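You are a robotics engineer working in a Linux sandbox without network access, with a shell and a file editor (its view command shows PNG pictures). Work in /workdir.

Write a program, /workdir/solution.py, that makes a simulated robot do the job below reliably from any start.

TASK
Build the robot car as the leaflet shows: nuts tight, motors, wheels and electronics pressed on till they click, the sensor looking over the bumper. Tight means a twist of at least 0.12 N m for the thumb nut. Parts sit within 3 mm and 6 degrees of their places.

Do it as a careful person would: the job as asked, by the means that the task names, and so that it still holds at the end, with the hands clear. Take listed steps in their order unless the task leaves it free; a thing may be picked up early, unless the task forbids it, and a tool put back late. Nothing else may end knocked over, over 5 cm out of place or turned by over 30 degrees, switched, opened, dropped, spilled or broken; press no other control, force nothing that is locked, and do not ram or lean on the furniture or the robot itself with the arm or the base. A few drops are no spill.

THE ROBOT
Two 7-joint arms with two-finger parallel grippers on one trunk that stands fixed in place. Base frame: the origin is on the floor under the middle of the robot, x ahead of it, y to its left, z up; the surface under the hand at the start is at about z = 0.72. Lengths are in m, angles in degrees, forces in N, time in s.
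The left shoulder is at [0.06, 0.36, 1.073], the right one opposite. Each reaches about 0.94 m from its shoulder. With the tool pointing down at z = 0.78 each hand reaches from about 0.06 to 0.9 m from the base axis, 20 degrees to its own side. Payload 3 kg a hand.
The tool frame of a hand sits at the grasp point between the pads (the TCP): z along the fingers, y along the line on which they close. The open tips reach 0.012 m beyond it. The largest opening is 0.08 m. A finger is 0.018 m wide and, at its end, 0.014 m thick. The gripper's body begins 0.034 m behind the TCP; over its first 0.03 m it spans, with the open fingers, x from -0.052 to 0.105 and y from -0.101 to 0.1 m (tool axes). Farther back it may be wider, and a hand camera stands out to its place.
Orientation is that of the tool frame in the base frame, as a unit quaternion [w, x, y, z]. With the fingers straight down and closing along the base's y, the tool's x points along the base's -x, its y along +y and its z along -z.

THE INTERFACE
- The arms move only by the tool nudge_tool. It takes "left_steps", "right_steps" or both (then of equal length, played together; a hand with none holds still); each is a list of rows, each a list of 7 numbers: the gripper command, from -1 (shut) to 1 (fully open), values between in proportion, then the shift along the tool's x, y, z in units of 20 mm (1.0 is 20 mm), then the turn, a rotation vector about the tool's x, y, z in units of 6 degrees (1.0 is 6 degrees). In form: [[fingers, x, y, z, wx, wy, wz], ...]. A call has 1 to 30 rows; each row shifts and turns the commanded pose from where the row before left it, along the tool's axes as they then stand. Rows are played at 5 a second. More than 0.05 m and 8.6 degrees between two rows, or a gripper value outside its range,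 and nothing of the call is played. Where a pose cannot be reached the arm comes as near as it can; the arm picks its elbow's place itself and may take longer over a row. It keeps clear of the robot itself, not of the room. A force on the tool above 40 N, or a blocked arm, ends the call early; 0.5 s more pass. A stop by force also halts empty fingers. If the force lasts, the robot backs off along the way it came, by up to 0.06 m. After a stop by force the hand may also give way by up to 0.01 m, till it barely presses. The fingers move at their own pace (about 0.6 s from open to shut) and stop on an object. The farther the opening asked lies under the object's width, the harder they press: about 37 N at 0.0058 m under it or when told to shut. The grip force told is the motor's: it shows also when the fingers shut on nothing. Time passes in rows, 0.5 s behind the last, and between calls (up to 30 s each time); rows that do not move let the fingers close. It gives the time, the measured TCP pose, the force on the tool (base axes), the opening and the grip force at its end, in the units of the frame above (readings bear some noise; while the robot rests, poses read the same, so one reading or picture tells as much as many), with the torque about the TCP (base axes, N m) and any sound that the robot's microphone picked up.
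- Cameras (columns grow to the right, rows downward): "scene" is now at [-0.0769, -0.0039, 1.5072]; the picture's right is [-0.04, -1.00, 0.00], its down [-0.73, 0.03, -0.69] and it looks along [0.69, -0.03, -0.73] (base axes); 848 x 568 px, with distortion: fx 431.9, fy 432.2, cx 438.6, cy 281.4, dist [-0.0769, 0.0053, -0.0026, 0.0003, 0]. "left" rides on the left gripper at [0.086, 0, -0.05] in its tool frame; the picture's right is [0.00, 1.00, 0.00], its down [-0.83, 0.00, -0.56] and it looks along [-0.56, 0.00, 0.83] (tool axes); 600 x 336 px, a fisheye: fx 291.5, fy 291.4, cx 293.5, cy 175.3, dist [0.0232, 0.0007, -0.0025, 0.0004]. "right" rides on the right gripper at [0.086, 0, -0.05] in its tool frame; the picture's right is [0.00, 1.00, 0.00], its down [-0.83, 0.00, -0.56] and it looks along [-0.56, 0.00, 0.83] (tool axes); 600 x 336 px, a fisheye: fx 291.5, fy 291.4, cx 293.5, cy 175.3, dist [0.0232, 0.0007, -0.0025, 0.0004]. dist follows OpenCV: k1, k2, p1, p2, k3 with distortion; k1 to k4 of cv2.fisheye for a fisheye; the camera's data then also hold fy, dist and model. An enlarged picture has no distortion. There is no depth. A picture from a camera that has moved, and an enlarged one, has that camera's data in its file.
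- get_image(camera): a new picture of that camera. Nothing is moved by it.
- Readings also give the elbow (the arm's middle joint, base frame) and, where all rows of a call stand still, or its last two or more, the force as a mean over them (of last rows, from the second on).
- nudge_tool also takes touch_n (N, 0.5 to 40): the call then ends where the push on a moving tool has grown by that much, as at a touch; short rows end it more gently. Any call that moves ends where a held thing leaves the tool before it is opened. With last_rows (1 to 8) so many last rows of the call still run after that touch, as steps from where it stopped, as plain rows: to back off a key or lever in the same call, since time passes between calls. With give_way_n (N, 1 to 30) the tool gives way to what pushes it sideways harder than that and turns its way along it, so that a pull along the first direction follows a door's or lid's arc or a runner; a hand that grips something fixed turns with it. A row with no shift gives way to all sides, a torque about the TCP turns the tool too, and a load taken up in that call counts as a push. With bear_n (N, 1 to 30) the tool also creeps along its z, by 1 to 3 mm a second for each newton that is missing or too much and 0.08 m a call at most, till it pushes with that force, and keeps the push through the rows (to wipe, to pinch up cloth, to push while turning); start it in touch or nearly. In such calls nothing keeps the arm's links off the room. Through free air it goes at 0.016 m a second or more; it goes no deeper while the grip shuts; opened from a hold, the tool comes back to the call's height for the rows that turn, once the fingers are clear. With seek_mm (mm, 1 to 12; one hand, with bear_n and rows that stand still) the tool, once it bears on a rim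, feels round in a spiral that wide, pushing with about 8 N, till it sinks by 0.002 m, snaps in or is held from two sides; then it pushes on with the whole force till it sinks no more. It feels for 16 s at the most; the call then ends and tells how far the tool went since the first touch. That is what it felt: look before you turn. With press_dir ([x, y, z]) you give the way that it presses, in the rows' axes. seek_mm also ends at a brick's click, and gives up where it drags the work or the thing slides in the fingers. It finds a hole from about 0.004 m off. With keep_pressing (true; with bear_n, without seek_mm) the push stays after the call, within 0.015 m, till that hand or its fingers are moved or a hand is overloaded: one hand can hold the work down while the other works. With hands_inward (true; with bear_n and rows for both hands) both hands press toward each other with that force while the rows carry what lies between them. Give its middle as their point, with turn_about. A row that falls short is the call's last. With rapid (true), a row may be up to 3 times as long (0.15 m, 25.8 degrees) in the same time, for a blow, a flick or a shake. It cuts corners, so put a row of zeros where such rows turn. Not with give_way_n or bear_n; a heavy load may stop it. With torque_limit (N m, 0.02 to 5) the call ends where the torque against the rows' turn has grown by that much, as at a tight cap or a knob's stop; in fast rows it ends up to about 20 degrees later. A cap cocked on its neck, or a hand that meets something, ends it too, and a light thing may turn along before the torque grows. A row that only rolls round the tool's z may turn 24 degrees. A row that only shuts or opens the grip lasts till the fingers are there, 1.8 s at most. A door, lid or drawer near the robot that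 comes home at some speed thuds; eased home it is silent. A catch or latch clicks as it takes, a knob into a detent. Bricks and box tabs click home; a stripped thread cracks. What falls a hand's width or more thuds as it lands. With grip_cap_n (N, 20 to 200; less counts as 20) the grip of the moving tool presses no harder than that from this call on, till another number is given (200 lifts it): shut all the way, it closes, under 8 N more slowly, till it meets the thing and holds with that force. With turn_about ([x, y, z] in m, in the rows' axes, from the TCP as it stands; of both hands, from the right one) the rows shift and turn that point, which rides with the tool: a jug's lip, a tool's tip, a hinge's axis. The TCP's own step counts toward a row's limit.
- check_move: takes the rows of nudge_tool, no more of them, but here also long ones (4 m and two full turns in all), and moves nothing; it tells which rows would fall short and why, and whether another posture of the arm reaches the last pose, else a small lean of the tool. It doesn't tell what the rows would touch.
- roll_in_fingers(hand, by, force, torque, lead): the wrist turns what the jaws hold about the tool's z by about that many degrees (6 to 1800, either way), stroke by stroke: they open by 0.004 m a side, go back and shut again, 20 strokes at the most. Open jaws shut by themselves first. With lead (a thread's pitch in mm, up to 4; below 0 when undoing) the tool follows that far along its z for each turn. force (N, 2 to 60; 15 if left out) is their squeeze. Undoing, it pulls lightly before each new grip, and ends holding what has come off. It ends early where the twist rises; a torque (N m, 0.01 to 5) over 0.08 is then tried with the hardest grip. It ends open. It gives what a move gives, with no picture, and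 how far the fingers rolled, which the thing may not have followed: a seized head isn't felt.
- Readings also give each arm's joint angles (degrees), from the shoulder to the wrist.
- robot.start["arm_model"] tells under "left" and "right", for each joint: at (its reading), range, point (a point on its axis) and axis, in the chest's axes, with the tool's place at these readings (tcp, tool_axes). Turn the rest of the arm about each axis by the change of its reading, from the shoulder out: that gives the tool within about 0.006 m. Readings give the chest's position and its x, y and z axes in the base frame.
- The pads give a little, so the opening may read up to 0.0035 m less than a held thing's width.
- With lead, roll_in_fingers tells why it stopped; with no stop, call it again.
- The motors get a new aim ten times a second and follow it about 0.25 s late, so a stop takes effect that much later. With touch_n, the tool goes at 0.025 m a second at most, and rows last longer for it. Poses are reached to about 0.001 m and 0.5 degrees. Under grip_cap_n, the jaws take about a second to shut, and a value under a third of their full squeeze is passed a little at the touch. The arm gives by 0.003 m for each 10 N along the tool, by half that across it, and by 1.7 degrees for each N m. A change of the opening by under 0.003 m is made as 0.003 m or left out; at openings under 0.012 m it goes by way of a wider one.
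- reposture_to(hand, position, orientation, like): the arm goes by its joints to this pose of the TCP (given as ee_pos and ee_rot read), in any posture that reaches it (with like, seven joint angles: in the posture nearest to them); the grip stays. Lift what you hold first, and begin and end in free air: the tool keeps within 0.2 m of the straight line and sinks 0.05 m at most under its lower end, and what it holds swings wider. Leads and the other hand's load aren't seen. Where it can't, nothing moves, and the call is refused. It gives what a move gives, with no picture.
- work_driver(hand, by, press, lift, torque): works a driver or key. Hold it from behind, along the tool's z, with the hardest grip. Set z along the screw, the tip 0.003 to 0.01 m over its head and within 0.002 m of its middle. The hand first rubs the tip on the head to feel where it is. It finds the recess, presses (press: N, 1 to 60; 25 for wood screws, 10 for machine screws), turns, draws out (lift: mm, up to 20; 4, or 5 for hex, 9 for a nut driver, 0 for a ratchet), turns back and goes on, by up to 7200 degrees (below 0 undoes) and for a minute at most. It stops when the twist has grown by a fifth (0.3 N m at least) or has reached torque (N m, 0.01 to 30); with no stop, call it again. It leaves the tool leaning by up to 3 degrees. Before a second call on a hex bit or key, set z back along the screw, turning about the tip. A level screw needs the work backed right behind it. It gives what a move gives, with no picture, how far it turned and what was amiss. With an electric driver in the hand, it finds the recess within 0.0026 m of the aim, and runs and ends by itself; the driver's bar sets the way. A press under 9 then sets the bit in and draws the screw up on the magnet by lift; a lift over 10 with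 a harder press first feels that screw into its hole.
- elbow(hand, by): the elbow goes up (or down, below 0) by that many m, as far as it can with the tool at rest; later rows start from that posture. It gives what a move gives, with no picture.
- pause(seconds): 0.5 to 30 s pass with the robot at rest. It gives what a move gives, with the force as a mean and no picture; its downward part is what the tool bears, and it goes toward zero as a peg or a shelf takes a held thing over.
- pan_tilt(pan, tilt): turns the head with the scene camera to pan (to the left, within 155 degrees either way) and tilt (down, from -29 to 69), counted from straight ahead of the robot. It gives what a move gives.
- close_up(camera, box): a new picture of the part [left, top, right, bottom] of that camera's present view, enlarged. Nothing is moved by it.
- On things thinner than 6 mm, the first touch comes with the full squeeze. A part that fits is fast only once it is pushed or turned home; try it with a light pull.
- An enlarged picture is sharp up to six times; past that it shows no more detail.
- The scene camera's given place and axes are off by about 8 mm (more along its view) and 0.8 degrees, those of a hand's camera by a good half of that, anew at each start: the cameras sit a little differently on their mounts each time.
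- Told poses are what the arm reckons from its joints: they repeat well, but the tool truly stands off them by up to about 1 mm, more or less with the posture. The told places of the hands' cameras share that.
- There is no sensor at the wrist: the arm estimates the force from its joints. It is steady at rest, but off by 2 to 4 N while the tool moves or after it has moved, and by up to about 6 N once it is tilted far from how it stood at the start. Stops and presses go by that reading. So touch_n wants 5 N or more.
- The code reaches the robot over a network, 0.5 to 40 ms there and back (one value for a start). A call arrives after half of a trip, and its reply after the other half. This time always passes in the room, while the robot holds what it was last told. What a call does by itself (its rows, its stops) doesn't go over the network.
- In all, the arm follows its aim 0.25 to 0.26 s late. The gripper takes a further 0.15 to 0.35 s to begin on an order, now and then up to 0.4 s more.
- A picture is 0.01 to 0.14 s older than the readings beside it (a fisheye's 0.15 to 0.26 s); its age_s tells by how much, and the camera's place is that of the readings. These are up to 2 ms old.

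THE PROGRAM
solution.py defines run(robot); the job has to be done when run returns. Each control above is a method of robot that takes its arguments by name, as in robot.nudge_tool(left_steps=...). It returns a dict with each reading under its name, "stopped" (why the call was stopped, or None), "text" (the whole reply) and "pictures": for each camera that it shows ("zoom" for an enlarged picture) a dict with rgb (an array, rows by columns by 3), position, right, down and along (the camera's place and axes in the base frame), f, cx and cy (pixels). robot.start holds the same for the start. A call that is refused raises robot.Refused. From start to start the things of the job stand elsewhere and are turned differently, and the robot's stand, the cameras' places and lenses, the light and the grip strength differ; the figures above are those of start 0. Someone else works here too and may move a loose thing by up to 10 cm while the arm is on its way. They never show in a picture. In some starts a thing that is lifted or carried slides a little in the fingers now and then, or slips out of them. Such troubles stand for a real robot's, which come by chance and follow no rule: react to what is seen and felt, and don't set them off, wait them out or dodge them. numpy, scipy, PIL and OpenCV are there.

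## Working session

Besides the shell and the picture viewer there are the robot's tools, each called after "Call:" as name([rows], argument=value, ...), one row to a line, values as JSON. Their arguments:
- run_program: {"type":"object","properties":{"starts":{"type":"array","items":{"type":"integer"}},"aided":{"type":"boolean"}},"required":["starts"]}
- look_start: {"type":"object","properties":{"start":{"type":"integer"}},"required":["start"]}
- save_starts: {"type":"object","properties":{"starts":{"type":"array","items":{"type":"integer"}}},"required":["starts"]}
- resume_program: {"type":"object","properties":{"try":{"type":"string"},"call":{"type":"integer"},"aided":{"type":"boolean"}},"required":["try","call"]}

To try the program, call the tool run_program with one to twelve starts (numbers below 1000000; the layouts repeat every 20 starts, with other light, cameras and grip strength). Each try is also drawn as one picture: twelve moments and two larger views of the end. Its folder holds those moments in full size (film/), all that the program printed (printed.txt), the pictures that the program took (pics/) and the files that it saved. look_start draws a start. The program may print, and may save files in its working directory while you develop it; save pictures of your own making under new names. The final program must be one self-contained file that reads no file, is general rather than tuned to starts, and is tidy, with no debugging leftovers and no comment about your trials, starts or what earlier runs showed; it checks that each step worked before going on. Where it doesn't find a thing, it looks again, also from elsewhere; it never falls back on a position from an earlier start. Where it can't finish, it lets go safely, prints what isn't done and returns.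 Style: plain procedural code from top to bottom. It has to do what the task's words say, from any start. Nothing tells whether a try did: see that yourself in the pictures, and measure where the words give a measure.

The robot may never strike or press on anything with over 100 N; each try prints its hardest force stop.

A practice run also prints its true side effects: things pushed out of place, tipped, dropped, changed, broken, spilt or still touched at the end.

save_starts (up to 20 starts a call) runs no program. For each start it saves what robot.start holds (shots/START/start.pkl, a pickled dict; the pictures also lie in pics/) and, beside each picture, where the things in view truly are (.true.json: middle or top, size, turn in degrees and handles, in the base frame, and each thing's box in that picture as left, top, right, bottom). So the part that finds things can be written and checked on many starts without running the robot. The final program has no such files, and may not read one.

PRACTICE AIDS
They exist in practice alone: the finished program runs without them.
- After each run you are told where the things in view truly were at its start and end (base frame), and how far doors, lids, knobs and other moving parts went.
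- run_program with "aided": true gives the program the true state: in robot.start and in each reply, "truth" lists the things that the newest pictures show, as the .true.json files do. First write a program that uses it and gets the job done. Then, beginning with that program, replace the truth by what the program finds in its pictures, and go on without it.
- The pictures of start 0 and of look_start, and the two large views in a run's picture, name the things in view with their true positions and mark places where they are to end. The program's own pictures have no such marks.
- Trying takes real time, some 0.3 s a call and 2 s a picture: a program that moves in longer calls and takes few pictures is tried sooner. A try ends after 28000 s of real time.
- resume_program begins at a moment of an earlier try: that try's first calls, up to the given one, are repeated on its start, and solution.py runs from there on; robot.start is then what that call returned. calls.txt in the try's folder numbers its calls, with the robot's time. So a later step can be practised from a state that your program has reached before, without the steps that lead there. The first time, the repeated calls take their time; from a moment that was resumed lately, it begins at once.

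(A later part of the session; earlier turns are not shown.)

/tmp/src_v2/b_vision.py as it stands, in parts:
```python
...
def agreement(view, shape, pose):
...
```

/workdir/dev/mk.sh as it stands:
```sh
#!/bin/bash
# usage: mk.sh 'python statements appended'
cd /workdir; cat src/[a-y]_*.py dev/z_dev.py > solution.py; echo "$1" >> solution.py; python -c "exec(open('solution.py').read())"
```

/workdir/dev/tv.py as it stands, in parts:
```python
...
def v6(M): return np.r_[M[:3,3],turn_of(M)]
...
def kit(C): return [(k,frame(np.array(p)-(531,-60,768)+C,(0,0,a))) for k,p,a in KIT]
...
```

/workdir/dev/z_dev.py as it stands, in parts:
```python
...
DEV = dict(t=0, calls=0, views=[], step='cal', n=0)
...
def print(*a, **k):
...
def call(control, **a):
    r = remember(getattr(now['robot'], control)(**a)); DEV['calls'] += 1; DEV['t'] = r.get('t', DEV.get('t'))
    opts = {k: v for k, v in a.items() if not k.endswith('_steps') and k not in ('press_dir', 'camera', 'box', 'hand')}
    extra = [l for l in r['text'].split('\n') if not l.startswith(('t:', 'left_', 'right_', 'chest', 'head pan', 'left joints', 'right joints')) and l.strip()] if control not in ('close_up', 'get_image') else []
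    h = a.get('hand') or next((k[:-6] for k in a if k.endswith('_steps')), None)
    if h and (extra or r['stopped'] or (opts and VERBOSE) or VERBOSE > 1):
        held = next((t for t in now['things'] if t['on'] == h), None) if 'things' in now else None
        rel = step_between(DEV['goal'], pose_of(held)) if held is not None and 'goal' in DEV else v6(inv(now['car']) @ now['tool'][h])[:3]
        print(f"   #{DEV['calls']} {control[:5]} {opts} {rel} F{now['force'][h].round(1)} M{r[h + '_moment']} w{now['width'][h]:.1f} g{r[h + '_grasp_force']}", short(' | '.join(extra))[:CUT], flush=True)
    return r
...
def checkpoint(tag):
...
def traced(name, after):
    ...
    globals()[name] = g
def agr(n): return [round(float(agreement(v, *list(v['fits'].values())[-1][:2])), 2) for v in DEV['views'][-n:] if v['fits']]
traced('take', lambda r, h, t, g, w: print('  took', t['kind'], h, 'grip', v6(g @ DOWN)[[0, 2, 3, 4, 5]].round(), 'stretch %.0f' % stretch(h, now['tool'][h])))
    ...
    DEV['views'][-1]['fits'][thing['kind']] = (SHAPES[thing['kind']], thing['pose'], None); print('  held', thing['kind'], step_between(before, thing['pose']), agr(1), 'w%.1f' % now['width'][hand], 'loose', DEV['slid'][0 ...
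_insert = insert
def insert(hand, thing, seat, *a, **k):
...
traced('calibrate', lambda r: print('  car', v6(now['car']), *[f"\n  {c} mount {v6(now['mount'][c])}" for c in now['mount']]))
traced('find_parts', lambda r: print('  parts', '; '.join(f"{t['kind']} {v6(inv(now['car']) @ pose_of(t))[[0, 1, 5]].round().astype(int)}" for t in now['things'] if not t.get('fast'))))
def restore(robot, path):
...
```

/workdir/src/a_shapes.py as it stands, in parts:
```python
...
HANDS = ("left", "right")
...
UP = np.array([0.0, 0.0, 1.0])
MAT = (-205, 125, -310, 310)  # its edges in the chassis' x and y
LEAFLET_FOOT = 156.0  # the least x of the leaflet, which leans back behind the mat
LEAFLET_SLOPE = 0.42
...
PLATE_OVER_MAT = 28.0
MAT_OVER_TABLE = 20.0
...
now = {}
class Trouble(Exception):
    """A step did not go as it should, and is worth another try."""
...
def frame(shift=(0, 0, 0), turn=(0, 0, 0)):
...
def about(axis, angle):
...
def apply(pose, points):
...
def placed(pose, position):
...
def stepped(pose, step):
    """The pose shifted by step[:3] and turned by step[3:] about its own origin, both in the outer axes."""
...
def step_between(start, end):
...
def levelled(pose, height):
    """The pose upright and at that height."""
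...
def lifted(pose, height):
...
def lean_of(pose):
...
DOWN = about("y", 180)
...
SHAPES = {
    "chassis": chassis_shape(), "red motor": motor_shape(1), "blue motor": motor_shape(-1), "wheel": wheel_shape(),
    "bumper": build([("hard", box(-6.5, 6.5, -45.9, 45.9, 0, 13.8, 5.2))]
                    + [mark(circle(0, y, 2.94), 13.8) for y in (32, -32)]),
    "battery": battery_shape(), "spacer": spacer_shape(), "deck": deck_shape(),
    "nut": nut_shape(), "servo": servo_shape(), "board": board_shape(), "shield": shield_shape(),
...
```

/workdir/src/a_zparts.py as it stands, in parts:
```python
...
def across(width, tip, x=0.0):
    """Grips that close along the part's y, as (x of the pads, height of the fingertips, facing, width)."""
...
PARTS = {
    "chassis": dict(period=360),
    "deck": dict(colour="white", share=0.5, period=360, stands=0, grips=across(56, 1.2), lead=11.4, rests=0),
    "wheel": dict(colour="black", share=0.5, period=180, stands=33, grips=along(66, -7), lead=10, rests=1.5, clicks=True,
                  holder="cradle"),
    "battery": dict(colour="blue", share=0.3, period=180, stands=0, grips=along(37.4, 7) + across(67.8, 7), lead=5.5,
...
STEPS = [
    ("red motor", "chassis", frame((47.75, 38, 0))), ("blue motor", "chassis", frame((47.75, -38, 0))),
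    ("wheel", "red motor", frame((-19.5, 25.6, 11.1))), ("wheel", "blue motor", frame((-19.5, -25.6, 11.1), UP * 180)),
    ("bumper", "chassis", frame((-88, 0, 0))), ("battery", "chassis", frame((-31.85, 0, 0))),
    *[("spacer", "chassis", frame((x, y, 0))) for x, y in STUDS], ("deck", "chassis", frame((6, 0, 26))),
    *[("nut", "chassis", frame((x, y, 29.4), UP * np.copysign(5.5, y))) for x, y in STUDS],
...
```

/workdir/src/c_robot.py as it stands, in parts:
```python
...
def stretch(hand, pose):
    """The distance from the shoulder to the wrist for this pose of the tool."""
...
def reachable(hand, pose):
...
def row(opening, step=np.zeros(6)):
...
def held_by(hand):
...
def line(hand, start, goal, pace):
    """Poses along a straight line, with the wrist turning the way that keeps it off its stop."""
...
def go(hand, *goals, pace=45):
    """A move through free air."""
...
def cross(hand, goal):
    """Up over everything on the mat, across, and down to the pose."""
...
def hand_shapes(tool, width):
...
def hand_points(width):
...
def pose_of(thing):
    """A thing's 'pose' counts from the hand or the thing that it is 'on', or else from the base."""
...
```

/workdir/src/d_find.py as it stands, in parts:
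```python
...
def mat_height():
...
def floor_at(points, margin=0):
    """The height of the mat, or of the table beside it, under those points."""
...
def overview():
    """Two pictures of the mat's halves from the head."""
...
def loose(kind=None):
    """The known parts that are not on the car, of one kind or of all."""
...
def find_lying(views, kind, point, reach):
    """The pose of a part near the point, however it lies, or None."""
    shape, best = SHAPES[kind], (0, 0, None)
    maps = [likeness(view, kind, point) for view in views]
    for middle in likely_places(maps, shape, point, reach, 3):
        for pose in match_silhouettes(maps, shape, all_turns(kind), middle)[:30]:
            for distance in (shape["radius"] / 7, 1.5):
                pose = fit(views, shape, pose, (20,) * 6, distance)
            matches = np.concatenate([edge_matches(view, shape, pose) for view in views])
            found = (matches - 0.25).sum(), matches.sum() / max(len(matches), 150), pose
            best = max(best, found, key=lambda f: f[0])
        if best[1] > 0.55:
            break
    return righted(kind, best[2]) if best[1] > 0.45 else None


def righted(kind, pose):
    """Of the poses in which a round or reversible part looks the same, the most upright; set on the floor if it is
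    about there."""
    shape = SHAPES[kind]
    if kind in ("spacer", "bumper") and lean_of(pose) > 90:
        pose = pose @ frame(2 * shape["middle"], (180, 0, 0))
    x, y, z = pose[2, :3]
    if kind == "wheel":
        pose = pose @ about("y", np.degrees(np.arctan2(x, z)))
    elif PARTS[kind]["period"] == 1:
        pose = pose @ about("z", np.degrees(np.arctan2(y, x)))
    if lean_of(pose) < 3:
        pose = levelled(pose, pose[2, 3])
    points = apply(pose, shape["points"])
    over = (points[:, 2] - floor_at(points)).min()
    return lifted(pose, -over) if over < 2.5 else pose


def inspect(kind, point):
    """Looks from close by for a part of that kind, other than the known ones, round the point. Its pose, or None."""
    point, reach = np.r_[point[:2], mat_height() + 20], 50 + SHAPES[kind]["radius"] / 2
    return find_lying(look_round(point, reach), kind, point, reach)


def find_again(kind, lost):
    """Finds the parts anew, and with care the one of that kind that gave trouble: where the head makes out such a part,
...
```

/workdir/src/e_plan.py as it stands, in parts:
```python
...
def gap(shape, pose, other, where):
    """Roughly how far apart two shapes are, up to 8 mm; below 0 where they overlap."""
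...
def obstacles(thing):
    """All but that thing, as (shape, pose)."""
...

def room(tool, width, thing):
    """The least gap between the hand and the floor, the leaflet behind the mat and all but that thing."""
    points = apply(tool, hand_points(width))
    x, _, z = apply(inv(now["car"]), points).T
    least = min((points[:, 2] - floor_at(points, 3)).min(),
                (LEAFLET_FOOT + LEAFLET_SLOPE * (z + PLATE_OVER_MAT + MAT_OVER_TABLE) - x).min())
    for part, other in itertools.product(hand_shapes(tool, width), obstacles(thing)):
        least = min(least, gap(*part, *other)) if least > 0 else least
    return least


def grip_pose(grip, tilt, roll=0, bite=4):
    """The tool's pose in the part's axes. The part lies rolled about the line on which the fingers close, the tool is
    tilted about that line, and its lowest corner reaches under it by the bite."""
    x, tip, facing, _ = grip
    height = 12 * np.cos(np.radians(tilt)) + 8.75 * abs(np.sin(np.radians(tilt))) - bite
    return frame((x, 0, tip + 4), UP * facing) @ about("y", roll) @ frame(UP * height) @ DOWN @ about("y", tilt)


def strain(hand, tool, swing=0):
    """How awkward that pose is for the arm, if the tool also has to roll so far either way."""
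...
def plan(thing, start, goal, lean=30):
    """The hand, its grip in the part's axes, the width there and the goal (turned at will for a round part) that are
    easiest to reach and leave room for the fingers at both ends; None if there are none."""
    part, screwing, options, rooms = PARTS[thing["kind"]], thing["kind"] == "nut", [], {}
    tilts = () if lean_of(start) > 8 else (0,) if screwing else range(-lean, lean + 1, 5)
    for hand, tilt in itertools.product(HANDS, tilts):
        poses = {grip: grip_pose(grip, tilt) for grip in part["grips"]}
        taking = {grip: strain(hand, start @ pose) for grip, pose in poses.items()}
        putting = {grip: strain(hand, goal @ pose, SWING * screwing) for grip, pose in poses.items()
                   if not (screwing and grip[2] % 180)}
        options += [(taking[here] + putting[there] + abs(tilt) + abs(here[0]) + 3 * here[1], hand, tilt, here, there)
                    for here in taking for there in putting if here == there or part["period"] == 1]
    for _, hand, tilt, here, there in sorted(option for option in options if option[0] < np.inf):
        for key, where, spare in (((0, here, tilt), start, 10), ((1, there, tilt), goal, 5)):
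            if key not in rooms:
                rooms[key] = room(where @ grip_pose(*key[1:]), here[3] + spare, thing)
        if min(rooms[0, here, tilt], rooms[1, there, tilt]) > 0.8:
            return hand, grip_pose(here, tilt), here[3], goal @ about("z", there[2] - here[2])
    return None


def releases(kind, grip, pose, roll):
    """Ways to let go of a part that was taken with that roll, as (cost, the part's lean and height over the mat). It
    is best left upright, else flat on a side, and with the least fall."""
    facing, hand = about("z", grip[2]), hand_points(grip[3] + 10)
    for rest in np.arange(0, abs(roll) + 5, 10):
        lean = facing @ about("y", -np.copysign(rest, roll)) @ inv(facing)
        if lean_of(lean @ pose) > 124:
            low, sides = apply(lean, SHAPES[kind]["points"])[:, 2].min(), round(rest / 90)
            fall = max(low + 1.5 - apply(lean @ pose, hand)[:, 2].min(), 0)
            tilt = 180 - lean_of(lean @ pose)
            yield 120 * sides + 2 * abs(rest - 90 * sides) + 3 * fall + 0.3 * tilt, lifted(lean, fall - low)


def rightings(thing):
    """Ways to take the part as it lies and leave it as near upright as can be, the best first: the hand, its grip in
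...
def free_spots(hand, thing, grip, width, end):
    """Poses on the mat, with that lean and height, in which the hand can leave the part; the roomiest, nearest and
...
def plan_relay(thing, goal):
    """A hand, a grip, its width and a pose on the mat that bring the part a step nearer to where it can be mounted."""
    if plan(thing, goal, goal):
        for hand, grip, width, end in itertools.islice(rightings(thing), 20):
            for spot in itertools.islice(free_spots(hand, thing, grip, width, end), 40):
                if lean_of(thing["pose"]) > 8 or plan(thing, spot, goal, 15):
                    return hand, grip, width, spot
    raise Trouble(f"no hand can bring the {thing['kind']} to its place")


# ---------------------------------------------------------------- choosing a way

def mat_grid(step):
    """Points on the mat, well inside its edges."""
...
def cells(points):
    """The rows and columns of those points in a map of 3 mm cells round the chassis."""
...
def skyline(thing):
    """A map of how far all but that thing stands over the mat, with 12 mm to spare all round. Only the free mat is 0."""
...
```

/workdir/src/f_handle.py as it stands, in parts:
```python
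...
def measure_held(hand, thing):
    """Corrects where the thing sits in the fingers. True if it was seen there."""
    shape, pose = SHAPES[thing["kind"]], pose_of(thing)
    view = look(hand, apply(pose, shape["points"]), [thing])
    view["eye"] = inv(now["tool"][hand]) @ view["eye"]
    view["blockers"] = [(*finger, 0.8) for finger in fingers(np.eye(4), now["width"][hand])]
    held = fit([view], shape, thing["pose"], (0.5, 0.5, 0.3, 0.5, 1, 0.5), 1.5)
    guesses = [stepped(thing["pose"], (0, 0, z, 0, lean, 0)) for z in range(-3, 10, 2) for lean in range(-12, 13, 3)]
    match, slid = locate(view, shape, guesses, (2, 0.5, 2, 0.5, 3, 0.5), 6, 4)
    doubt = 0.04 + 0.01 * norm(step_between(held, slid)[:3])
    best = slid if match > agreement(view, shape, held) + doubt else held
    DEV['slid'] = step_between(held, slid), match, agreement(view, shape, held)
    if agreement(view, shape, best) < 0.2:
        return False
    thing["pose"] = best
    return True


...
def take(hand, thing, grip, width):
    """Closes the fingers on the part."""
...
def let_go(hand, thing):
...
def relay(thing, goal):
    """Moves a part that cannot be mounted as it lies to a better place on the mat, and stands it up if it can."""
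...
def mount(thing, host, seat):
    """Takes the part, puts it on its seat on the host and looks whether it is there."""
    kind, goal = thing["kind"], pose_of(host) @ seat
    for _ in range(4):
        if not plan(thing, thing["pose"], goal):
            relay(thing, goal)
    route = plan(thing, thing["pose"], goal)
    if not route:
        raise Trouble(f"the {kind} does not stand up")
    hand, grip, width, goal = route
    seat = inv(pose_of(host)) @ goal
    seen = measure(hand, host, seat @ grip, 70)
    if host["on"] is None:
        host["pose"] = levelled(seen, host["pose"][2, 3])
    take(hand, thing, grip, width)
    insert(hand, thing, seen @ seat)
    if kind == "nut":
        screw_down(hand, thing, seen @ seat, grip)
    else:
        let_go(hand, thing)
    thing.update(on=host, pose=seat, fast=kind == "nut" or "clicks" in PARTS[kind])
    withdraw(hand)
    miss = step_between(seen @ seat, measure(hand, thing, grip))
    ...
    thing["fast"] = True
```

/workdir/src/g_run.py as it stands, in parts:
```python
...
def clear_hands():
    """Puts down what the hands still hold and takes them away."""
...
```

```bash
cd /workdir; python - <<'E'
def sub(path, old, new):
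    s=open(path).read(); assert s.count(old)==1,(path,old,s.count(old)); open(path,'w').write(s.replace(old,new))
sub('src/f_handle.py','''    for _ in range(4):
        if not plan(thing, thing["pose"], goal):
            relay(thing, goal)
    route = plan(thing, thing["pose"], goal)
    if not route:
        raise Trouble(f"the {kind} does not stand up")
''','''    for _ in range(5):
        route = plan(thing, thing["pose"], goal)
        if route:
            break
        relay(thing, goal)
    else:
        raise Trouble(f"the {kind} does not stand up")
''')
sub('src/e_plan.py','''    if plan(thing, goal, goal):
        for hand, grip, width, end in itertools.islice(rightings(thing), 20):
            for spot in itertools.islice(free_spots(hand, thing, grip, width, end), 40):
                if lean_of(thing["pose"]) > 8 or plan(thing, spot, goal, 15):
                    return hand, grip, width, spot
''','''    for hand, grip, width, end in itertools.islice(rightings(thing), 20):
        for spot in itertools.islice(free_spots(hand, thing, grip, width, end), 40):
            if lean_of(thing["pose"]) > 8 or plan(thing, spot, goal, 15):
                return hand, grip, width, spot
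''')
E
cat > dev/tp.py <<'E'
exec(open('/workdir/dev/tv.py').read())
now['shoulder']={'left':np.array([60,360,1073.]),'right':np.array([60,-360,1073.])}
LAY=[(531,-60)]*3+[(531,40)]+[(581,-10)]*3+[(581,-160),(631,-60)]+[(631,-110)]*3+[(631,-10),(681,-60),(681,40),(681,-10),(681,-160)]+[(731,-110)]*3
def nm(r):
    h,g,w,goal=r; tilt=np.degrees(np.arcsin(g[2,0])); return f"{h[0]}{np.degrees(np.arctan2(-g[0,1],g[1,1])):.0f}"+(f"/{tilt:.0f}" if abs(tilt)>1 else '')
def setup(c):
    C=frame((*c,768)); now['car']=C
    now['things']=[dict(kind='chassis',pose=C,on=None,fast=True)]+[dict(kind=k,pose=p,on=None,fast=False) for k,p in kit(C[:3,3])]
    now['holders']=[(SHAPES[PARTS[t['kind']]['holder']],t['pose']) for t in now['things'] if 'holder' in PARTS[t['kind']]]
def upto(k):
    for i,(kind,hk,seat) in enumerate(STEPS):
        host=next(t for t in now['things'] if t['kind']==hk)
        th=min(loose(kind),key=lambda t:norm((pose_of(t)-pose_of(host)@seat)[:3,3]))
        if i==k: return th,pose_of(host)@seat
        th.update(on=host,pose=seat,fast=True)
def route(th,goal):
    s=''
    for _ in range(5):
        r=plan(th,th['pose'],goal)
        if r: return s+nm(r)
        try: h,g,w,spot=plan_relay(th,goal)
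        except Trouble: return s+'NONE'
        sp=righted(th['kind'],spot); P=apply(spot,SHAPES[th['kind']]['points'])
        s+=f"RELAY({h[0]} lean{lean_of(th['pose']):.0f}>{lean_of(sp):.0f} tool{180-lean_of(th['pose']@g):.0f}>{180-lean_of(spot@g):.0f} fall{P[:,2].min()-mat_height():.0f} at{v6(inv(now['car'])@spot)[:2].round().astype(int)}) "
        if lean_of(sp)<25: ax=np.cross(sp[:3,2],UP); sp=stepped(sp,np.r_[0,0,0,ax/(norm(ax)+1e-9)*lean_of(sp)])
        th['pose']=lifted(sp,mat_height()-apply(sp,SHAPES[th['kind']]['points'])[:,2].min())
    return s+'LOOP'
if __name__=='__main__':
  for c in sorted(set(LAY)):
    t0=time.time(); s=str(c)
    for k in range(19):
        setup(c); th,goal=upto(k); s+=f" {th['kind'][:3]}:"+route(th,goal)
    print(s,f'{time.time()-t0:.0f}s',flush=True)
E
cat > /tmp/tp4.py <<'E'
__name__='x'; exec(open('/workdir/dev/tp.py').read())
rng=np.random.default_rng(int(sys.argv[1]))
def rest_pose(kind):
    P=np.vstack(SHAPES[kind]['corners']); H=ConvexHull(P); com=SHAPES[kind]['middle']
    E=np.unique(H.equations.round(4),axis=0); d=-(E[:,:3]@com+E[:,3]); n=Rotation.random(random_state=rng.integers(1e9)).apply(UP)
    for _ in range(300):
        v=P[(P@n).argmax()]-com; n=n-0.02*(v-n*(v@n))/norm(v); n/=norm(n)
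    i=(E[:,:3]@n).argmax(); n=E[i,:3]
    R=Rotation.align_vectors([[0,0,-1]],[n])[0].as_rotvec(degrees=True); return about('z',rng.uniform(0,360))@frame(turn=R)
for n in range(int(sys.argv[2])):
    c=LAY[rng.integers(20)]; setup(c); k=rng.integers(19); th,goal=upto(k); kind=th['kind']; sh=SHAPES[kind]; here=th['pose']
    for _ in range(300):
        R=rest_pose(kind); f=rng.uniform(0,1); xy=here[:2,3]*f+goal[:2,3]*(1-f)+rng.normal(0,25,2)
        p=placed(R,np.r_[xy,0]-apply(R,sh['middle'])); p=lifted(p,740-apply(p,sh['points'])[:,2].min())
        x,y,_=apply(inv(now['car'])@p,sh['points']).T; m=apply(inv(now['car'])@p,sh['middle'])
        if lean_of(righted(kind,p))>8 and MAT[0]<x.min() and x.max()<MAT[1] and MAT[2]<y.min() and y.max()<MAT[3] and all(gap(sh,lifted(p,u),*o)>1 for o in obstacles(th) for u in (0,15,30)): break
    else: continue
    th['pose']=righted(kind,p); t0=time.time(); up=th['pose'][2,:3].round(1); r=route(th,goal)
    print(c,kind,m[:2].round().astype(int),up,r,'%.0fs'%(time.time()-t0),flush=True)
E
(python dev/tp.py > /tmp/o1.txt 2>&1 &) ; timeout 500 python /tmp/tp4.py 1 40; cat /tmp/o1.txt
```

```text
(631, -110) spacer [-46 176] [1. 0. 0.] RELAY(l lean90>10 tool30>50 fall0 at[-165  180]) r180 1s
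(581, -10) servo [-149  232] [0. 1. 0.] RELAY(l lean90>90 tool25>25 fall0 at[-165  180]) RELAY(l lean90>10 tool30>50 fall0 at[-165  180]) l180 0s
(581, -10) battery [-23  94] [0.2 0.  1. ] RELAY(l lean9>0 tool10>19 fall0 at[ 60 180]) l-90 0s
(631, -60) nut [-114   47] [ 1. -0. -0.] RELAY(l lean90>10 tool30>50 fall6 at[-165  130]) r180 0s
(581, -10) board [   7 -129] [-0.  0. -1.] RELAY(r lean180>180 tool5>5 fall0 at[ -40 -245]) RELAY(r lean180>100 tool45>35 fall0 at[ -40 -270]) RELAY(r lean100>20 tool50>30 fall0 at[ -40 -270]) r-0 1s
(531, -60) spacer [ 55 108] [1. 0. 0.] RELAY(l lean90>90 tool20>20 fall0 at[ 85 180]) RELAY(l lean90>90 tool20>20 fall0 at[ 85 180]) RELAY(l lean90>90 tool20>20 fall0 at[ 85 180]) RELAY(l lean90>90 tool20>20 fall0 at[ 85 180]) RELAY(l lean90>90 tool20>20 fall0 at[ 85 180]) LOOP 3s
(631, -60) nut [-121   60] [ 0.  0. -1.] RELAY(l lean180>120 tool10>50 fall1 at[-165  130]) RELAY(l lean120>40 tool30>50 fall5 at[-165  130]) RELAY(l lean40>0 tool30>10 fall0 at[-165  130]) r180 2s
(681, 40) nut [-123   34] [ 1. -0.  0.] RELAY(l lean90>10 tool50>30 fall7 at[-165  130]) l165 0s
(731, -110) board [  59 -115] [-0.  0. -1.] NONE 0s
(581, -160) red motor [ 30 103] [0. 1. 0.] NONE 0s
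(531, -60) sensor [-64 108] [ 0.2  0.  -1. ] NONE 0s
(681, -10) sensor [-126  224] [ 0.2  0.  -1. ] RELAY(l lean167>90 tool55>22 fall0 at[-140  230]) RELAY(r lean90>0 tool35>55 fall4 at[-140  205]) l180 0s
(731, -110) battery [  4 272] [-0.  0. -1.] RELAY(l lean180>90 tool40>50 fall0 at[-165  255]) RELAY(l lean90>10 tool30>50 fall2 at[-165  255]) r90 1s
(581, -160) red motor [100 154] [-0.3 -1.  -0. ] NONE 0s
(531, -60) nut [-97  60] [1. 0. 0.] NONE 0s
(581, -10) servo [-88 291] [0. 1. 0.] RELAY(l lean90>0 tool40>50 fall0 at[-165  255]) l180 0s
(631, -10) red motor [ 81 121] [0. 1. 0.] RELAY(l lean90>20 tool15>55 fall3 at[ 60 205]) l-90/-5 0s
(581, -160) nut [-112  108] [ 1. -0.  0.] RELAY(r lean90>40 tool5>55 fall5 at[-165  130]) RELAY(r lean40>0 tool30>10 fall0 at[-165  130]) r-0 1s
(631, -110) bumper [-148  196] [1. 0. 0.] NONE 0s
(581, -160) deck [  -9 -109] [-0.  0. -1.] NONE 0s
(581, -160) bumper [-176  179] [-1.  0.  0.] NONE 0s
(581, -160) blue motor [  52 -141] [-0.2  0.7  0.6] RELAY(r lean49>0 tool9>49 fall0 at[  60 -170]) r90/5 0s
(581, -10) nut [-152 -105] [ 1. -0.  0.] RELAY(r lean90>0 tool40>50 fall9 at[-140 -270]) r-60 1s
(631, -110) nut [-137   -9] [ 0.  0. -1.] RELAY(r lean180>130 tool0>50 fall1 at[-115 -270]) RELAY(r lean130>40 tool40>50 fall6 at[ -90 -270]) RELAY(r lean40>0 tool35>5 fall0 at[ -90 -270]) r15 4s
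(681, -60) nut [-108   13] [ 1. -0.  0.] NONE 0s
(631, -60) blue motor [  79 -112] [-0.3  1.  -0. ] NONE 0s
(581, -160) nut [-104  -53] [1. 0. 0.] RELAY(r lean90>40 tool5>55 fall5 at[-115 -270]) RELAY(r lean40>0 tool30>10 fall0 at[-115 -270]) r-0 1s
(631, -110) deck [ 40 -88] [0. 1. 0.] NONE 0s
(631, -110) battery [  5 120] [-0.  0. -1.] NONE 0s
(531, -60) deck [ -57 -247] [-0.  0. -1.] RELAY(r lean180>90 tool55>35 fall0 at[ -65 -270]) RELAY(r lean90>10 tool50>30 fall0 at[ -65 -270]) r-0 0s
(531, -60) spacer [38 94] [1. 0. 0.] NONE 1s
(631, -110) sensor [-84 189] [ 0.2  1.  -0. ] NONE 0s
(581, -10) spacer [-60 108] [1. 0. 0.] NONE 1s
(631, -110) nut [-131   56] [1. 0. 0.] NONE 1s
(681, -160) shield [-117  -78] [-0.  0. -1.] RELAY(r lean180>90 tool35>55 fall0 at[-140 -170]) RELAY(r lean90>0 tool40>50 fall1 at[-140 -195]) r180 1s
(581, -10) deck [   9 -110] [ 0.1  0.  -1. ] NONE 0s
(631, -110) nut [-135  -51] [1. 0. 0.] RELAY(r lean90>10 tool50>30 fall7 at[-165 -270]) r-165 1s
(681, -60) bumper [-117  160] [1. 0. 0.] NONE 0s
(631, -110) blue motor [  34 -107] [ 0. -1.  0.] RELAY(r lean90>10 tool30>50 fall2 at[  60 -170]) r90 0s
(631, -110) nut [-128  -62] [ 0.  0. -1.] RELAY(r lean180>100 tool30>50 fall5 at[-165 -270]) RELAY(r lean100>10 tool40>50 fall8 at[-165 -270]) r45 2s
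(531, -60) red:r90 blu:r90/5 whe:l-90 whe:r-90 bum:l-90 bat:l-90 spa:l-75 spa:l-75 spa:l-90 spa:l-75 dec:r-0 nut:r120 nut:r60 nut:r90 nut:r75 ser:l-0 boa:r-0 shi:r-0 sen:l180 1s
(531, 40) red:l-90/5 blu:l-90 whe:l-90 whe:r-90 bum:l-90 bat:l-90 spa:l-75 spa:l-60 spa:l-75 spa:l-60 dec:r-0 nut:l-60 nut:l-120 nut:l-75 nut:r90 ser:l-0 boa:r-0 shi:r-0 sen:l180 1s
(581, -160) red:r90 blu:r90/5 whe:l-90 whe:r-90 bum:r90 bat:r90 spa:r75 spa:r75 spa:r90 spa:r90 dec:r-0 nut:r120 nut:r60 nut:r90 nut:r60 ser:r-0 boa:r-0 shi:r-0 sen:r-0 1s
(581, -10) red:l-90/5 blu:r90/5 whe:l-90 whe:r-90 bum:l-90 bat:l-90 spa:l-75 spa:l-60 spa:l-75 spa:l-75 dec:r-0 nut:l-60 nut:r60 nut:l-90 nut:r75 ser:l-0 boa:r-0 shi:r-0 sen:l180 2s
(631, -110) red:l-90/5 blu:r90/5 whe:l-90 whe:r-90 bum:l-90 bat:l-90 spa:r75 spa:r75 spa:r90 spa:r90 dec:r-0 nut:r120 nut:r60 nut:r90 nut:r60 ser:l-0 boa:r-0 shi:r-0 sen:r-0 1s
(631, -60) red:l-90/5 blu:r90/5 whe:l-90 whe:r-90 bum:l-90 bat:l-90 spa:r90 spa:r90 spa:l-75 spa:l-75 dec:r-0 nut:r120 nut:r60 nut:r90 nut:r75 ser:l-0 boa:r-0 shi:r-0 sen:l180 2s
(631, -10) red:l-90/5 blu:r90/5 whe:l-90 whe:r-90 bum:l-90 bat:l-90 spa:l-75 spa:l-60 spa:l-75 spa:l-60 dec:r-0 nut:l-60 nut:r60 nut:l-75 nut:r75 ser:l-0 boa:r-0 shi:r-0 sen:l180 1s
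(681, -160) red:r90/-10 blu:r90/5 whe:l-90 whe:r-90 bum:r90 bat:r90 spa:r75 spa:r75 spa:r75 spa:r75 dec:r-0 nut:r30 nut:r60 nut:r90 nut:r60 ser:r-0 boa:r-0 shi:r-0 sen:r-0 1s
(681, -60) red:l-90/5 blu:r90/5 whe:l-90 whe:r-90 bum:l-90 bat:l-90 spa:r75 spa:r60/-5 spa:l-75 spa:l-75 dec:r-0 nut:r120 nut:r60 nut:r90 nut:r75 ser:l-0 boa:r-0 shi:r-0 sen:l180 1s
(681, -10) red:l-90/5 blu:r90/5 whe:l-90 whe:r-90 bum:l-90 bat:l-90 spa:l-60 spa:l-60/-5 spa:l-75 spa:l-60 dec:r-0 nut:l-60 nut:r60 nut:l-75 nut:r75 ser:l-0 boa:r-0 shi:r-0 sen:l180 1s
(681, 40) red:l-90/5 blu:r90/5 whe:l-90 whe:r-90 bum:l-90 bat:l-90 spa:l-60 spa:l-60 spa:l-60 spa:l-60 dec:r-0 nut:l-60 nut:l-120 nut:l-75 nut:l-90 ser:l-0 boa:r-0 shi:l-0 sen:l180 1s
(731, -110) red:RELAY(l lean0>0 tool15>15 fall0 at[ 35 155]) r-0/-15 blu:r90/5 whe:l-90/-10 whe:r-90 bum:r90 bat:l-90 spa:r75 spa:r45/-15 spa:r75 spa:r75 dec:r-0 nut:r30 nut:r60 nut:r90 nut:r60 ser:l-0 boa:r-0 shi:r-0 sen:r-0 1s
```

```bash
cd /workdir; python - <<'E'
def sub(path, old, new):
    s=open(path).read(); assert s.count(old)==1,(path,old,s.count(old)); open(path,'w').write(s.replace(old,new))
P='src/e_plan.py'
s=open(P).read()
a=s.index('def room('); b=s.index('def grip_pose')
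s=s[:a]+'''def has_room(thing, pose, grip, opening):
    """Whether the open hand, at that grip on the thing in that pose, is clear of the floor, the leaflet behind the mat
    and all things."""
    points = apply(pose @ grip, hand_points(opening))
    x, _, z = apply(inv(now["car"]), points).T
    leaflet = LEAFLET_FOOT + LEAFLET_SLOPE * (z + PLATE_OVER_MAT + MAT_OVER_TABLE)
    pairs = itertools.product(hand_shapes(pose @ grip, opening), obstacles(thing) + [(SHAPES[thing["kind"]], pose)])
    return (min((points[:, 2] - floor_at(points, 3)).min(), (leaflet - x).min()) > 0.8
            and all(gap(*part, *other) > 0.8 for part, other in pairs))


'''+s[b:]
s=s.replace('''                rooms[key] = room(where @ grip_pose(*key[1:]), here[3] + spare, thing)
        if min(rooms[0, here, tilt], rooms[1, there, tilt]) > 0.8:''','''                rooms[key] = has_room(thing, where, grip_pose(*key[1:]), here[3] + spare)
        if rooms[0, here, tilt] and rooms[1, there, tilt]:''')
a=s.index('def releases('); b=s.index('# ---------------------------------------------------------------- choosing a way')
s=s[:a]+'''def pinches(kind):
    """All grips on a part that may have fallen, each with the axes that it is given in. The last two close along the
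    part's upright."""
    shape, spins = SHAPES[kind], range(0, 360, 15) if kind == "wheel" else (0,)
    endwise = [(frame(shape["middle"] * UP, (90, 0, 0)), grip) for grip in across(2 * shape["middle"][2], -4)]
    usual = [(about("y", spin), grip) for spin in spins for grip in PARTS[kind]["grips"]]
    return usual + endwise * (kind in ("nut", "spacer", "red motor", "blue motor"))


def releases(kind, facing, grip, width):
    """Ways to let go of a part on the mat, turned about the line on which the fingers close, as (cost, the part's lean
    and height). It is best left about upright, else about flat on a side, and with the least fall."""
    hand = apply(grip, hand_points(width + 10))
    for side, off in itertools.product(range(0, 360, 90), range(-20, 21, 10)):
        lean = placed(about("y", side + off) @ inv(facing), 0)
        tilt = 180 - lean_of(lean @ grip)
        if tilt < 56:
            low = apply(lean, SHAPES[kind]["points"])[:, 2].min()
            fall = max(low + 1.5 - apply(lean, hand)[:, 2].min(), 0)
            yield 1.5 * lean_of(upright(kind, lean)) + 0.5 * abs(off) + 3 * fall + 0.3 * tilt, lifted(lean, fall - low)


def rightings(thing, start):
    """Ways to take the part from that pose and leave it as near upright as can be, the best first: the hand, its grip
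    in the part's axes, the width there, and the part's lean and height when it is let go."""
    kind, options = thing["kind"], []
    lowest = apply(start, SHAPES[kind]["points"])[:, 2].min()
    for axes, grip in pinches(kind):
        facing = axes @ about("z", grip[2])
        x, y, z = (start @ facing)[2, :3]
        bite = min(apply(start @ axes, (grip[0], 0, grip[1] + 4))[2] - lowest - 1.5, 4)
        for tilt in range(-55, 56, 5) if abs(y) < 0.6 and bite > 1.4 else ():
            pose = axes @ grip_pose(grip, tilt, np.degrees(np.arctan2(x, z)), bite)
            cost, end = min(releases(kind, facing, pose, grip[3]), key=lambda release: release[0])
            cost += 0.3 * abs(tilt) + 50 * abs(y) + grip[1]
            options += [(cost + strain(hand, start @ pose), hand, pose, grip[3], end) for hand in HANDS]
    for cost, hand, grip, width, end in sorted(options, key=lambda option: option[0]):
        if cost < np.inf and has_room(thing, start, grip, width + 10):
            yield hand, grip, width, end


def free_spots(hand, thing, grip, width, end):
    """Poses on the mat, with that lean and height, in which the hand can leave the part; the roomiest, nearest and
    easiest first."""
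    heights, options = skyline(thing), []
    crowding = cv2.GaussianBlur(heights, (0, 0), 15)
    for point, heading in itertools.product(mat_grid(25), range(0, 360, 30)):
        spot = frame(point, UP * heading) @ end
        if not heights[tuple(cells(apply(spot, SHAPES[thing["kind"]]["points"][::3])).T)].any():
            far = norm(point - pose_of(thing)[:3, 3])
            options.append((2 * crowding[tuple(cells(point))] + far / 30 + strain(hand, spot @ grip), spot))
    for cost, spot in sorted(options, key=lambda option: option[0])[:200]:
        if cost < np.inf and has_room(thing, spot, grip, width + 10):
            yield spot


def plan_relay(thing, goal):
    """A hand, a grip, its width and a pose on the mat that bring the part a step nearer to where it can be mounted."""
    kind, lean = thing["kind"], lean_of(thing["pose"])

    def better(pose):
        return lean_of(upright(kind, pose)) < max(lean - 55, 25)

    for hand, grip, width, end in itertools.islice(rightings(thing, thing["pose"]), 10):
        for spot in itertools.islice(free_spots(hand, thing, grip, width, end), 30):
            if (plan(thing, spot, goal, 15) if lean <= 8 else
                    better(spot) or better(next(rightings(thing, spot), [spot])[-1])):
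                return hand, grip, width, spot
    raise Trouble(f"no hand can bring the {kind} to its place")


'''+s[b:]
open(P,'w').write(s)
D='src/d_find.py'
s=open(D).read()
a=s.index('def righted('); b=s.index('def inspect')
s=s[:a]+'''def upright(kind, pose):
    """Of the poses in which a round or reversible part looks the same, the most upright."""
    if kind in ("spacer", "bumper") and lean_of(pose) > 90:
        pose = pose @ frame(2 * SHAPES[kind]["middle"], (180, 0, 0))
    x, y, z = pose[2, :3]
    if kind == "wheel":
        return pose @ about("y", np.degrees(np.arctan2(x, z)))
    return pose @ about("z", np.degrees(np.arctan2(y, x)) * (PARTS[kind]["period"] == 1))


def at_rest(kind, pose):
    """The pose made level and set on the floor, if it is nearly so."""
    pose = levelled(pose, pose[2, 3]) if lean_of(pose) < 3 else pose
    points = apply(pose, SHAPES[kind]["points"])
    over = (points[:, 2] - floor_at(points)).min()
    return lifted(pose, -over) if over < 2.5 else pose


'''+s[b:]
s=s.replace('return righted(kind, best[2]) if','return at_rest(kind, upright(kind, best[2])) if')
open(D,'w').write(s)
E
sed -i 's/righted(/upright(/g' dev/tp.py /tmp/tp4.py
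sed -i 's/        if lean_of(sp)<25: .*/        if lean_of(sp)<25 or 65<lean_of(sp)<115: ax=np.cross(sp[:3,2],UP); sp=stepped(sp,np.r_[0,0,0,ax\/(norm(ax)+1e-9)*(lean_of(sp)-90*(lean_of(sp)>45))])/' dev/tp.py
(python dev/tp.py > /tmp/o1.txt 2>&1 &) ; timeout 560 python /tmp/tp4.py 1 40; cat /tmp/o1.txt | tail -4
```

```text
(631, -110) spacer [-46 176] [1. 0. 0.] RELAY(l lean90>10 tool30>50 fall0 at[-165  180]) r180 1s
(581, -10) servo [-149  232] [0. 1. 0.] RELAY(l lean90>70 tool25>45 fall0 at[-165  205]) RELAY(l lean90>0 tool35>55 fall3 at[-165  205]) l180 1s
(581, -10) battery [-23  94] [0.2 0.  1. ] RELAY(l lean9>0 tool10>19 fall0 at[ 60 180]) l180 0s
(631, -60) nut [-114   47] [ 1. -0. -0.] RELAY(l lean90>10 tool30>50 fall6 at[-165  130]) r180 1s
(581, -10) board [   7 -129] [-0.  0. -1.] RELAY(r lean180>100 tool25>55 fall0 at[ -40 -270]) RELAY(r lean90>10 tool30>50 fall3 at[ -40 -270]) r-0 1s
(531, -60) spacer [ 55 108] [1. 0. 0.] RELAY(l lean90>10 tool30>50 fall3 at[ 85 180]) l105 1s
(631, -60) nut [-121   60] [ 0.  0. -1.] RELAY(r lean180>90 tool40>50 fall7 at[-165  105]) RELAY(r lean90>10 tool30>50 fall6 at[-165  105]) r-0 2s
(681, 40) nut [-123   34] [ 1. -0.  0.] RELAY(l lean90>10 tool50>30 fall7 at[-165  130]) l165 1s
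(731, -110) board [  59 -115] [-0.  0. -1.] NONE 0s
(581, -160) red motor [ 30 103] [0. 1. 0.] RELAY(l lean90>90 tool0>0 fall0 at[ 85 130]) RELAY(r lean90>20 tool15>55 fall3 at[-115  -95]) r-0 2s
(531, -60) sensor [-64 108] [ 0.2  0.  -1. ] NONE 1s
(681, -10) sensor [-126  224] [ 0.2  0.  -1. ] RELAY(l lean167>90 tool55>22 fall0 at[-140  230]) RELAY(r lean90>0 tool35>55 fall4 at[-140  205]) l180 1s
(731, -110) battery [  4 272] [-0.  0. -1.] RELAY(l lean180>90 tool40>50 fall0 at[-165  255]) RELAY(l lean90>10 tool30>50 fall2 at[-165  255]) r90 1s
(581, -160) red motor [100 154] [-0.3 -1.  -0. ] RELAY(l lean90>90 tool25>42 fall0 at[ 85 130]) RELAY(l lean90>10 tool30>50 fall2 at[-140  130]) r90 1s
(531, -60) nut [-97  60] [1. 0. 0.] RELAY(l lean90>90 tool20>20 fall0 at[-165  130]) RELAY(l lean90>20 tool45>25 fall4 at[-165  130]) l180 2s
(581, -10) servo [-88 291] [0. 1. 0.] RELAY(l lean90>0 tool40>50 fall0 at[-165  255]) l180 0s
(631, -10) red motor [ 81 121] [0. 1. 0.] RELAY(l lean90>20 tool15>55 fall3 at[ 60 205]) l-90/-5 0s
(581, -160) nut [-112  108] [ 1. -0.  0.] RELAY(l lean90>70 tool0>20 fall0 at[-165  130]) RELAY(r lean90>10 tool30>50 fall6 at[-165  130]) r-0 2s
(631, -110) bumper [-148  196] [1. 0. 0.] NONE 0s
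(581, -160) deck [  -9 -109] [-0.  0. -1.] NONE 0s
(581, -160) bumper [-176  179] [-1.  0.  0.] NONE 0s
(581, -160) blue motor [  52 -141] [-0.2  0.7  0.6] RELAY(r lean49>0 tool9>49 fall0 at[  60 -170]) r90/5 0s
(581, -10) nut [-152 -105] [ 1. -0.  0.] RELAY(r lean90>0 tool40>50 fall9 at[-140 -270]) r-60 1s
(631, -110) nut [-137   -9] [ 0.  0. -1.] RELAY(r lean180>90 tool40>50 fall7 at[ -90 -270]) RELAY(r lean90>10 tool30>50 fall6 at[ -90 -270]) r15 2s
(681, -60) nut [-108   13] [ 1. -0.  0.] NONE 1s
(631, -60) blue motor [  79 -112] [-0.3  1.  -0. ] RELAY(r lean90>90 tool0>17 fall0 at[  85 -145]) RELAY(r lean90>10 tool30>50 fall2 at[  60 -170]) r90/5 1s
(581, -160) nut [-104  -53] [1. 0. 0.] RELAY(r lean90>70 tool10>30 fall0 at[ -90 -270]) RELAY(r lean90>10 tool50>30 fall7 at[ -90 -270]) r180 2s
(631, -110) deck [ 40 -88] [0. 1. 0.] NONE 0s
(631, -110) battery [  5 120] [-0.  0. -1.] NONE 0s
(531, -60) deck [ -57 -247] [-0.  0. -1.] RELAY(r lean180>90 tool40>50 fall0 at[ -65 -270]) RELAY(r lean90>10 tool55>25 fall0 at[ -65 -270]) r180 1s
(531, -60) spacer [38 94] [1. 0. 0.] NONE 1s
(631, -110) sensor [-84 189] [ 0.2  1.  -0. ] NONE 0s
(581, -10) spacer [-60 108] [1. 0. 0.] NONE 1s
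(631, -110) nut [-131   56] [1. 0. 0.] RELAY(l lean90>90 tool0>0 fall0 at[-165  130]) RELAY(l lean90>0 tool40>50 fall9 at[-165  130]) r-150 2s
(681, -160) shield [-117  -78] [-0.  0. -1.] RELAY(r lean180>90 tool35>55 fall0 at[-140 -170]) RELAY(r lean90>0 tool40>50 fall1 at[-140 -195]) r180 1s
(581, -10) deck [   9 -110] [ 0.1  0.  -1. ] NONE 0s
(631, -110) nut [-135  -51] [1. 0. 0.] RELAY(r lean90>10 tool50>30 fall7 at[-165 -270]) r-165 1s
(681, -60) bumper [-117  160] [1. 0. 0.] NONE 0s
(631, -110) blue motor [  34 -107] [ 0. -1.  0.] RELAY(r lean90>10 tool30>50 fall2 at[  60 -170]) r90 0s
(631, -110) nut [-128  -62] [ 0.  0. -1.] RELAY(r lean180>90 tool40>50 fall7 at[ -90 -270]) RELAY(r lean90>10 tool30>50 fall6 at[ -90 -270]) r15 2s
(681, -60) red:l-90/5 blu:r90/5 whe:l-90 whe:r-90 bum:l-90 bat:l-90 spa:r75 spa:r60/-5 spa:l-75 spa:l-75 dec:r-0 nut:r120 nut:r60 nut:r90 nut:r75 ser:l-0 boa:r-0 shi:r-0 sen:l180 2s
(681, -10) red:l-90/5 blu:r90/5 whe:l-90 whe:r-90 bum:l-90 bat:l-90 spa:l-60 spa:l-60/-5 spa:l-75 spa:l-60 dec:r-0 nut:l-60 nut:r60 nut:l-75 nut:r75 ser:l-0 boa:r-0 shi:r-0 sen:l180 1s
(681, 40) red:l-90/5 blu:r90/5 whe:l-90 whe:r-90 bum:l-90 bat:l-90 spa:l-60 spa:l-60 spa:l-60 spa:l-60 dec:r-0 nut:l-60 nut:l-120 nut:l-75 nut:l-90 ser:l-0 boa:r-0 shi:l-0 sen:l180 1s
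(731, -110) red:RELAY(l lean0>0 tool15>15 fall0 at[ 35 155]) r-0/-15 blu:r90/5 whe:l-90/-10 whe:r-90 bum:r90 bat:l-90 spa:r75 spa:r45/-15 spa:r75 spa:r75 dec:r-0 nut:r30 nut:r60 nut:r90 nut:r60 ser:l-0 boa:r-0 shi:r-0 sen:r-0 2s
```

```bash
cd /workdir; python - <<'E'
s=open('dev/z_dev.py').read()
s=s.replace("F{now['force'][h].round(1)}","F{np.round(r.get(h + '_mean force', r[h + '_ft_force']), 1)}")
s=s.replace("if control not in ('close_up', 'get_image') else []","if control not in ('close_up', 'get_image', 'check_move') else []")
s=s.replace("    if h and (extra or","    if h and control != 'check_move' and (extra or")
a=s.index("def agr(n)"); b=s.index("_insert = insert")
s=s[:a]+'''def agr(n, kind, pose):
    for v in DEV['views'][-n:]: v['fits'][kind] = (SHAPES[kind], pose, None)
    return [round(float(agreement(v, SHAPES[kind], pose)), 2) for v in DEV['views'][-n:]]
def lw(g): return f"facing {np.degrees(np.arctan2(-g[0, 1], g[1, 1])):.0f} tilt {180 - lean_of(g):.0f} at {g[:3, 3].round()}"
traced('take', lambda r, h, t, g, w: print('  took', t['kind'], h, lw(g), 'stretch %.0f' % stretch(h, now['tool'][h])))
_measure = measure
def measure(hand, thing, *a, **k):
    before = pose_of(thing); n = len(DEV['views'])
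    try: r = _measure(hand, thing, *a, **k)
    except Trouble: print('  measure FAILED', thing['kind'], [round(float(agreement(v, *list(v['fits'].values())[-1][:2])), 2) for v in DEV['views'][n:] if v['fits']]); raise
    print('  measure', thing['kind'], step_between(before, r), agr(2, thing['kind'], r)); return r
_measure_held = measure_held
def measure_held(hand, thing, *a, **k):
    before = thing['pose']; r = _measure_held(hand, thing, *a, **k); DEV['views'][-1]['held'] = True
    print('  held', thing['kind'], step_between(before, thing['pose']), agr(1, thing['kind'], thing['pose']), 'w%.1f' % now['width'][hand], '' if r else 'NOT SEEN'); return r
def truth_near(point, r=45):
    T = DEV.get('truth') or []
    return [(t['name'], (np.array(t['centre']) * 1000 - point).round().tolist(), t.get('tilt')) for t in T if 'centre' in t and norm(np.array(t['centre']) * 1000 - point) < r]
_find_lying = find_lying
def find_lying(views, kind, point, reach):
    t0 = time.time(); p = _find_lying(views, kind, point, reach)
    if p is None: print('  lying', kind, 'NONE at', apply(inv(now['car']), point).round(), truth_near(point, 70), '%.0fs' % (time.time() - t0))
    else:
        m = apply(p, SHAPES[kind]['middle']); print('  lying', kind, 'at', apply(inv(now['car']), m).round(), 'up', p[2, :3], 'lean %.0f' % lean_of(p), agr(3, kind, p), truth_near(m, 15), '%.0fs' % (time.time() - t0))
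    return p
traced('plan_relay', lambda r, t, g: print('  relay', t['kind'], r[0], 'lean %.0f>%.0f' % (lean_of(t['pose']), lean_of(upright(t['kind'], r[3]))), 'tool %.0f>%.0f' % (180 - lean_of(t['pose'] @ r[1]), 180 - lean_of(r[3] @ r[1])), 'w', r[2], 'to', v6(inv(now['car']) @ r[3])[:3].round()))
traced('feel_plate', lambda r, h, car: print('  feel', h, '%.2f' % r, 'seen %.2f' % car[2, 3]))
_carry = carry
def carry(hand, thing, goal):
    DEV['slip'] = SLIPS.pop(DEV['step'], None) if 'goal' in DEV else None
    try: return _carry(hand, thing, goal)
    finally: DEV['slip'] = None
_play = play
def play(hand, rows, **options):
    if DEV.get('slip') is not None:
        k = int(DEV.pop('slip') * (len(rows) - 3)); w = held_by(hand)['width']
        rows = rows[:k] + [[row(min(w + 6, 80))[0]] + r[1:] for r in rows[k:k + 3]] + [row(min(w + 6, 80))] + [row(0)] * 4
        print('  FORCED SLIP')
    return _play(hand, rows, **options)
SLIPS = {}
'''+s[b:]
s=s.replace("DEV['t'] = r.get('t', DEV.get('t'))","DEV['t'] = r.get('t', DEV.get('t')); DEV['truth'] = r.get('truth') or DEV.get('truth')")
s=s.replace("if not t.get('fast'))))","if not t['fast'])))")
open('dev/z_dev.py','w').write(s)
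f=open('src/f_handle.py').read()
f=f.replace("    DEV['slid'] = step_between(held, slid), match, agreement(view, shape, held)\n","")
open('src/f_handle.py','w').write(f)
E
cat > dev/x_drop2.py <<'E'
def probe():
    import re
    for hand in ('left',):
      for (x, y) in ((-160, 130), (60, 180), (-140, 260)):
        out = []
        for heading in range(0, 360, 45):
            for tilt in (50, -30):
                T = frame(apply(now['car'], (x, y, -10)), UP * heading) @ DOWN @ about('y', tilt)
                if not reachable(hand, T): continue
                poses = [now['tool'][hand]] + line(hand, now['tool'][hand], T, 45)[1::2] + [T]
                r = now['robot'].check_move(**{hand + '_steps': [row(40, step_between(np.eye(4), inv(a) @ b)) for a, b in zip(poses, poses[1:])]})
                DEV['calls'] += 1
                if 'first' not in DEV: DEV['first'] = 1; print({k: v for k, v in r.items() if k != 'truth'})
                print('probe', x, y, heading, tilt, 'cam up' if T[2, 0] > 0 else 'cam down', 'z', T[:3, 2].round(1), 'st %.0f' % stretch(hand, T), r['text'][:160].replace('\n', '|'))
def drops():
    for n, (kind, near, to, turn, h) in enumerate(CASES):
        try:
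            th = min(loose(kind), key=lambda t: norm(apply(inv(now['car']), pose_of(t)[:3, 3])[:2] - near)); checkpoint(f'd{n}'); DEV['step'] = f'd{n}'
            sh = SHAPES[kind]
            goal = frame(turn=turn) @ placed(pose_of(th), 0); goal = placed(goal, apply(now['car'], (*to, 0)) - apply(goal, sh['middle']))
            goal = lifted(goal, mat_height() + h - apply(goal, sh['points'])[:, 2].min())
            opts = []
            for hand in HANDS:
                for g in PARTS[kind]['grips']:
                    for tilt in range(-30, 31, 10):
                        G = grip_pose(g, tilt); T = goal @ G
                        c = strain(hand, pose_of(th) @ G) + strain(hand, T) + 100 * (1 + T[2, 2]) + 0.2 * abs(tilt)
                        if c < np.inf: opts.append((c, hand, G, g[3]))
            hand, G, w = next(o[1:] for o in sorted(opts, key=lambda o: o[0]) if has_room(th, pose_of(th), o[2], o[3] + 10) and has_room(th, goal, o[2], o[3] + 10))
            take(hand, th, G, w); carry(hand, th, goal); let_go(hand, th); print('dropped', kind)
            k = next(i for i, s in enumerate(STEPS) if s[0] == kind)
            seat = now['car'] @ {'wheel': STEPS[0][2] @ STEPS[2][2], 'servo': STEPS[10][2] @ STEPS[15][2], 'sensor': STEPS[10][2] @ STEPS[15][2] @ STEPS[18][2], 'board': STEPS[10][2] @ STEPS[16][2], 'shield': STEPS[10][2] @ STEPS[16][2] @ STEPS[17][2]}.get(kind, STEPS[k][2])
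            for attempt in range(3):
                try:
                    clear_hands(); before = loose(kind); find_again(kind, th); th = now['things'][-1]
                    for _ in range(4):
                        if plan(th, th['pose'], seat): break
                        relay(th, seat)
                    print('CASE', kind, 'ends with lean %.0f' % lean_of(th['pose'])); break
                except Trouble as t: print('TROUBLE', t)
        except Exception as e:
            print('case failed', kind, traceback.format_exc()[-400:]); clear_hands()
    overview()
CASES = [('spacer', (-99, 130), (-130, 130), (0, 60, 0), 30), ('nut', (-145, 78), (-165, 80), (0, 70, 0), 30), ('servo', (-81, 285), (-130, 275), (65, 0, 0), 30),
 ('blue motor', (81, -185), (70, -140), (65, 0, 0), 36), ('wheel', (80, 268), (60, 115), (65, 0, 0), 30), ('sensor', (-86, 231), (-80, 245), (50, 0, 0), 30)]
E
dev/mk.sh "$(cat dev/x_drop2.py)
_run = run
def run(robot):
    global EXTRA, LAST
    _cal = globals()['find_parts']
    def first():
        global LAST, EXTRA
        globals()['find_parts'] = _cal; _cal()
        if now['car'][0, 3] > 700: SLIPS.update({1: 0.9, 2: 0.7, 4: 0.85, 5: 0.95, 6: 0.9, 7: 0.97}); LAST = 8
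        else: LAST = 0; EXTRA = lambda: (probe(), drops())
    globals()['find_parts'] = first
    _run(robot)
"
```

```text
(no output)
```

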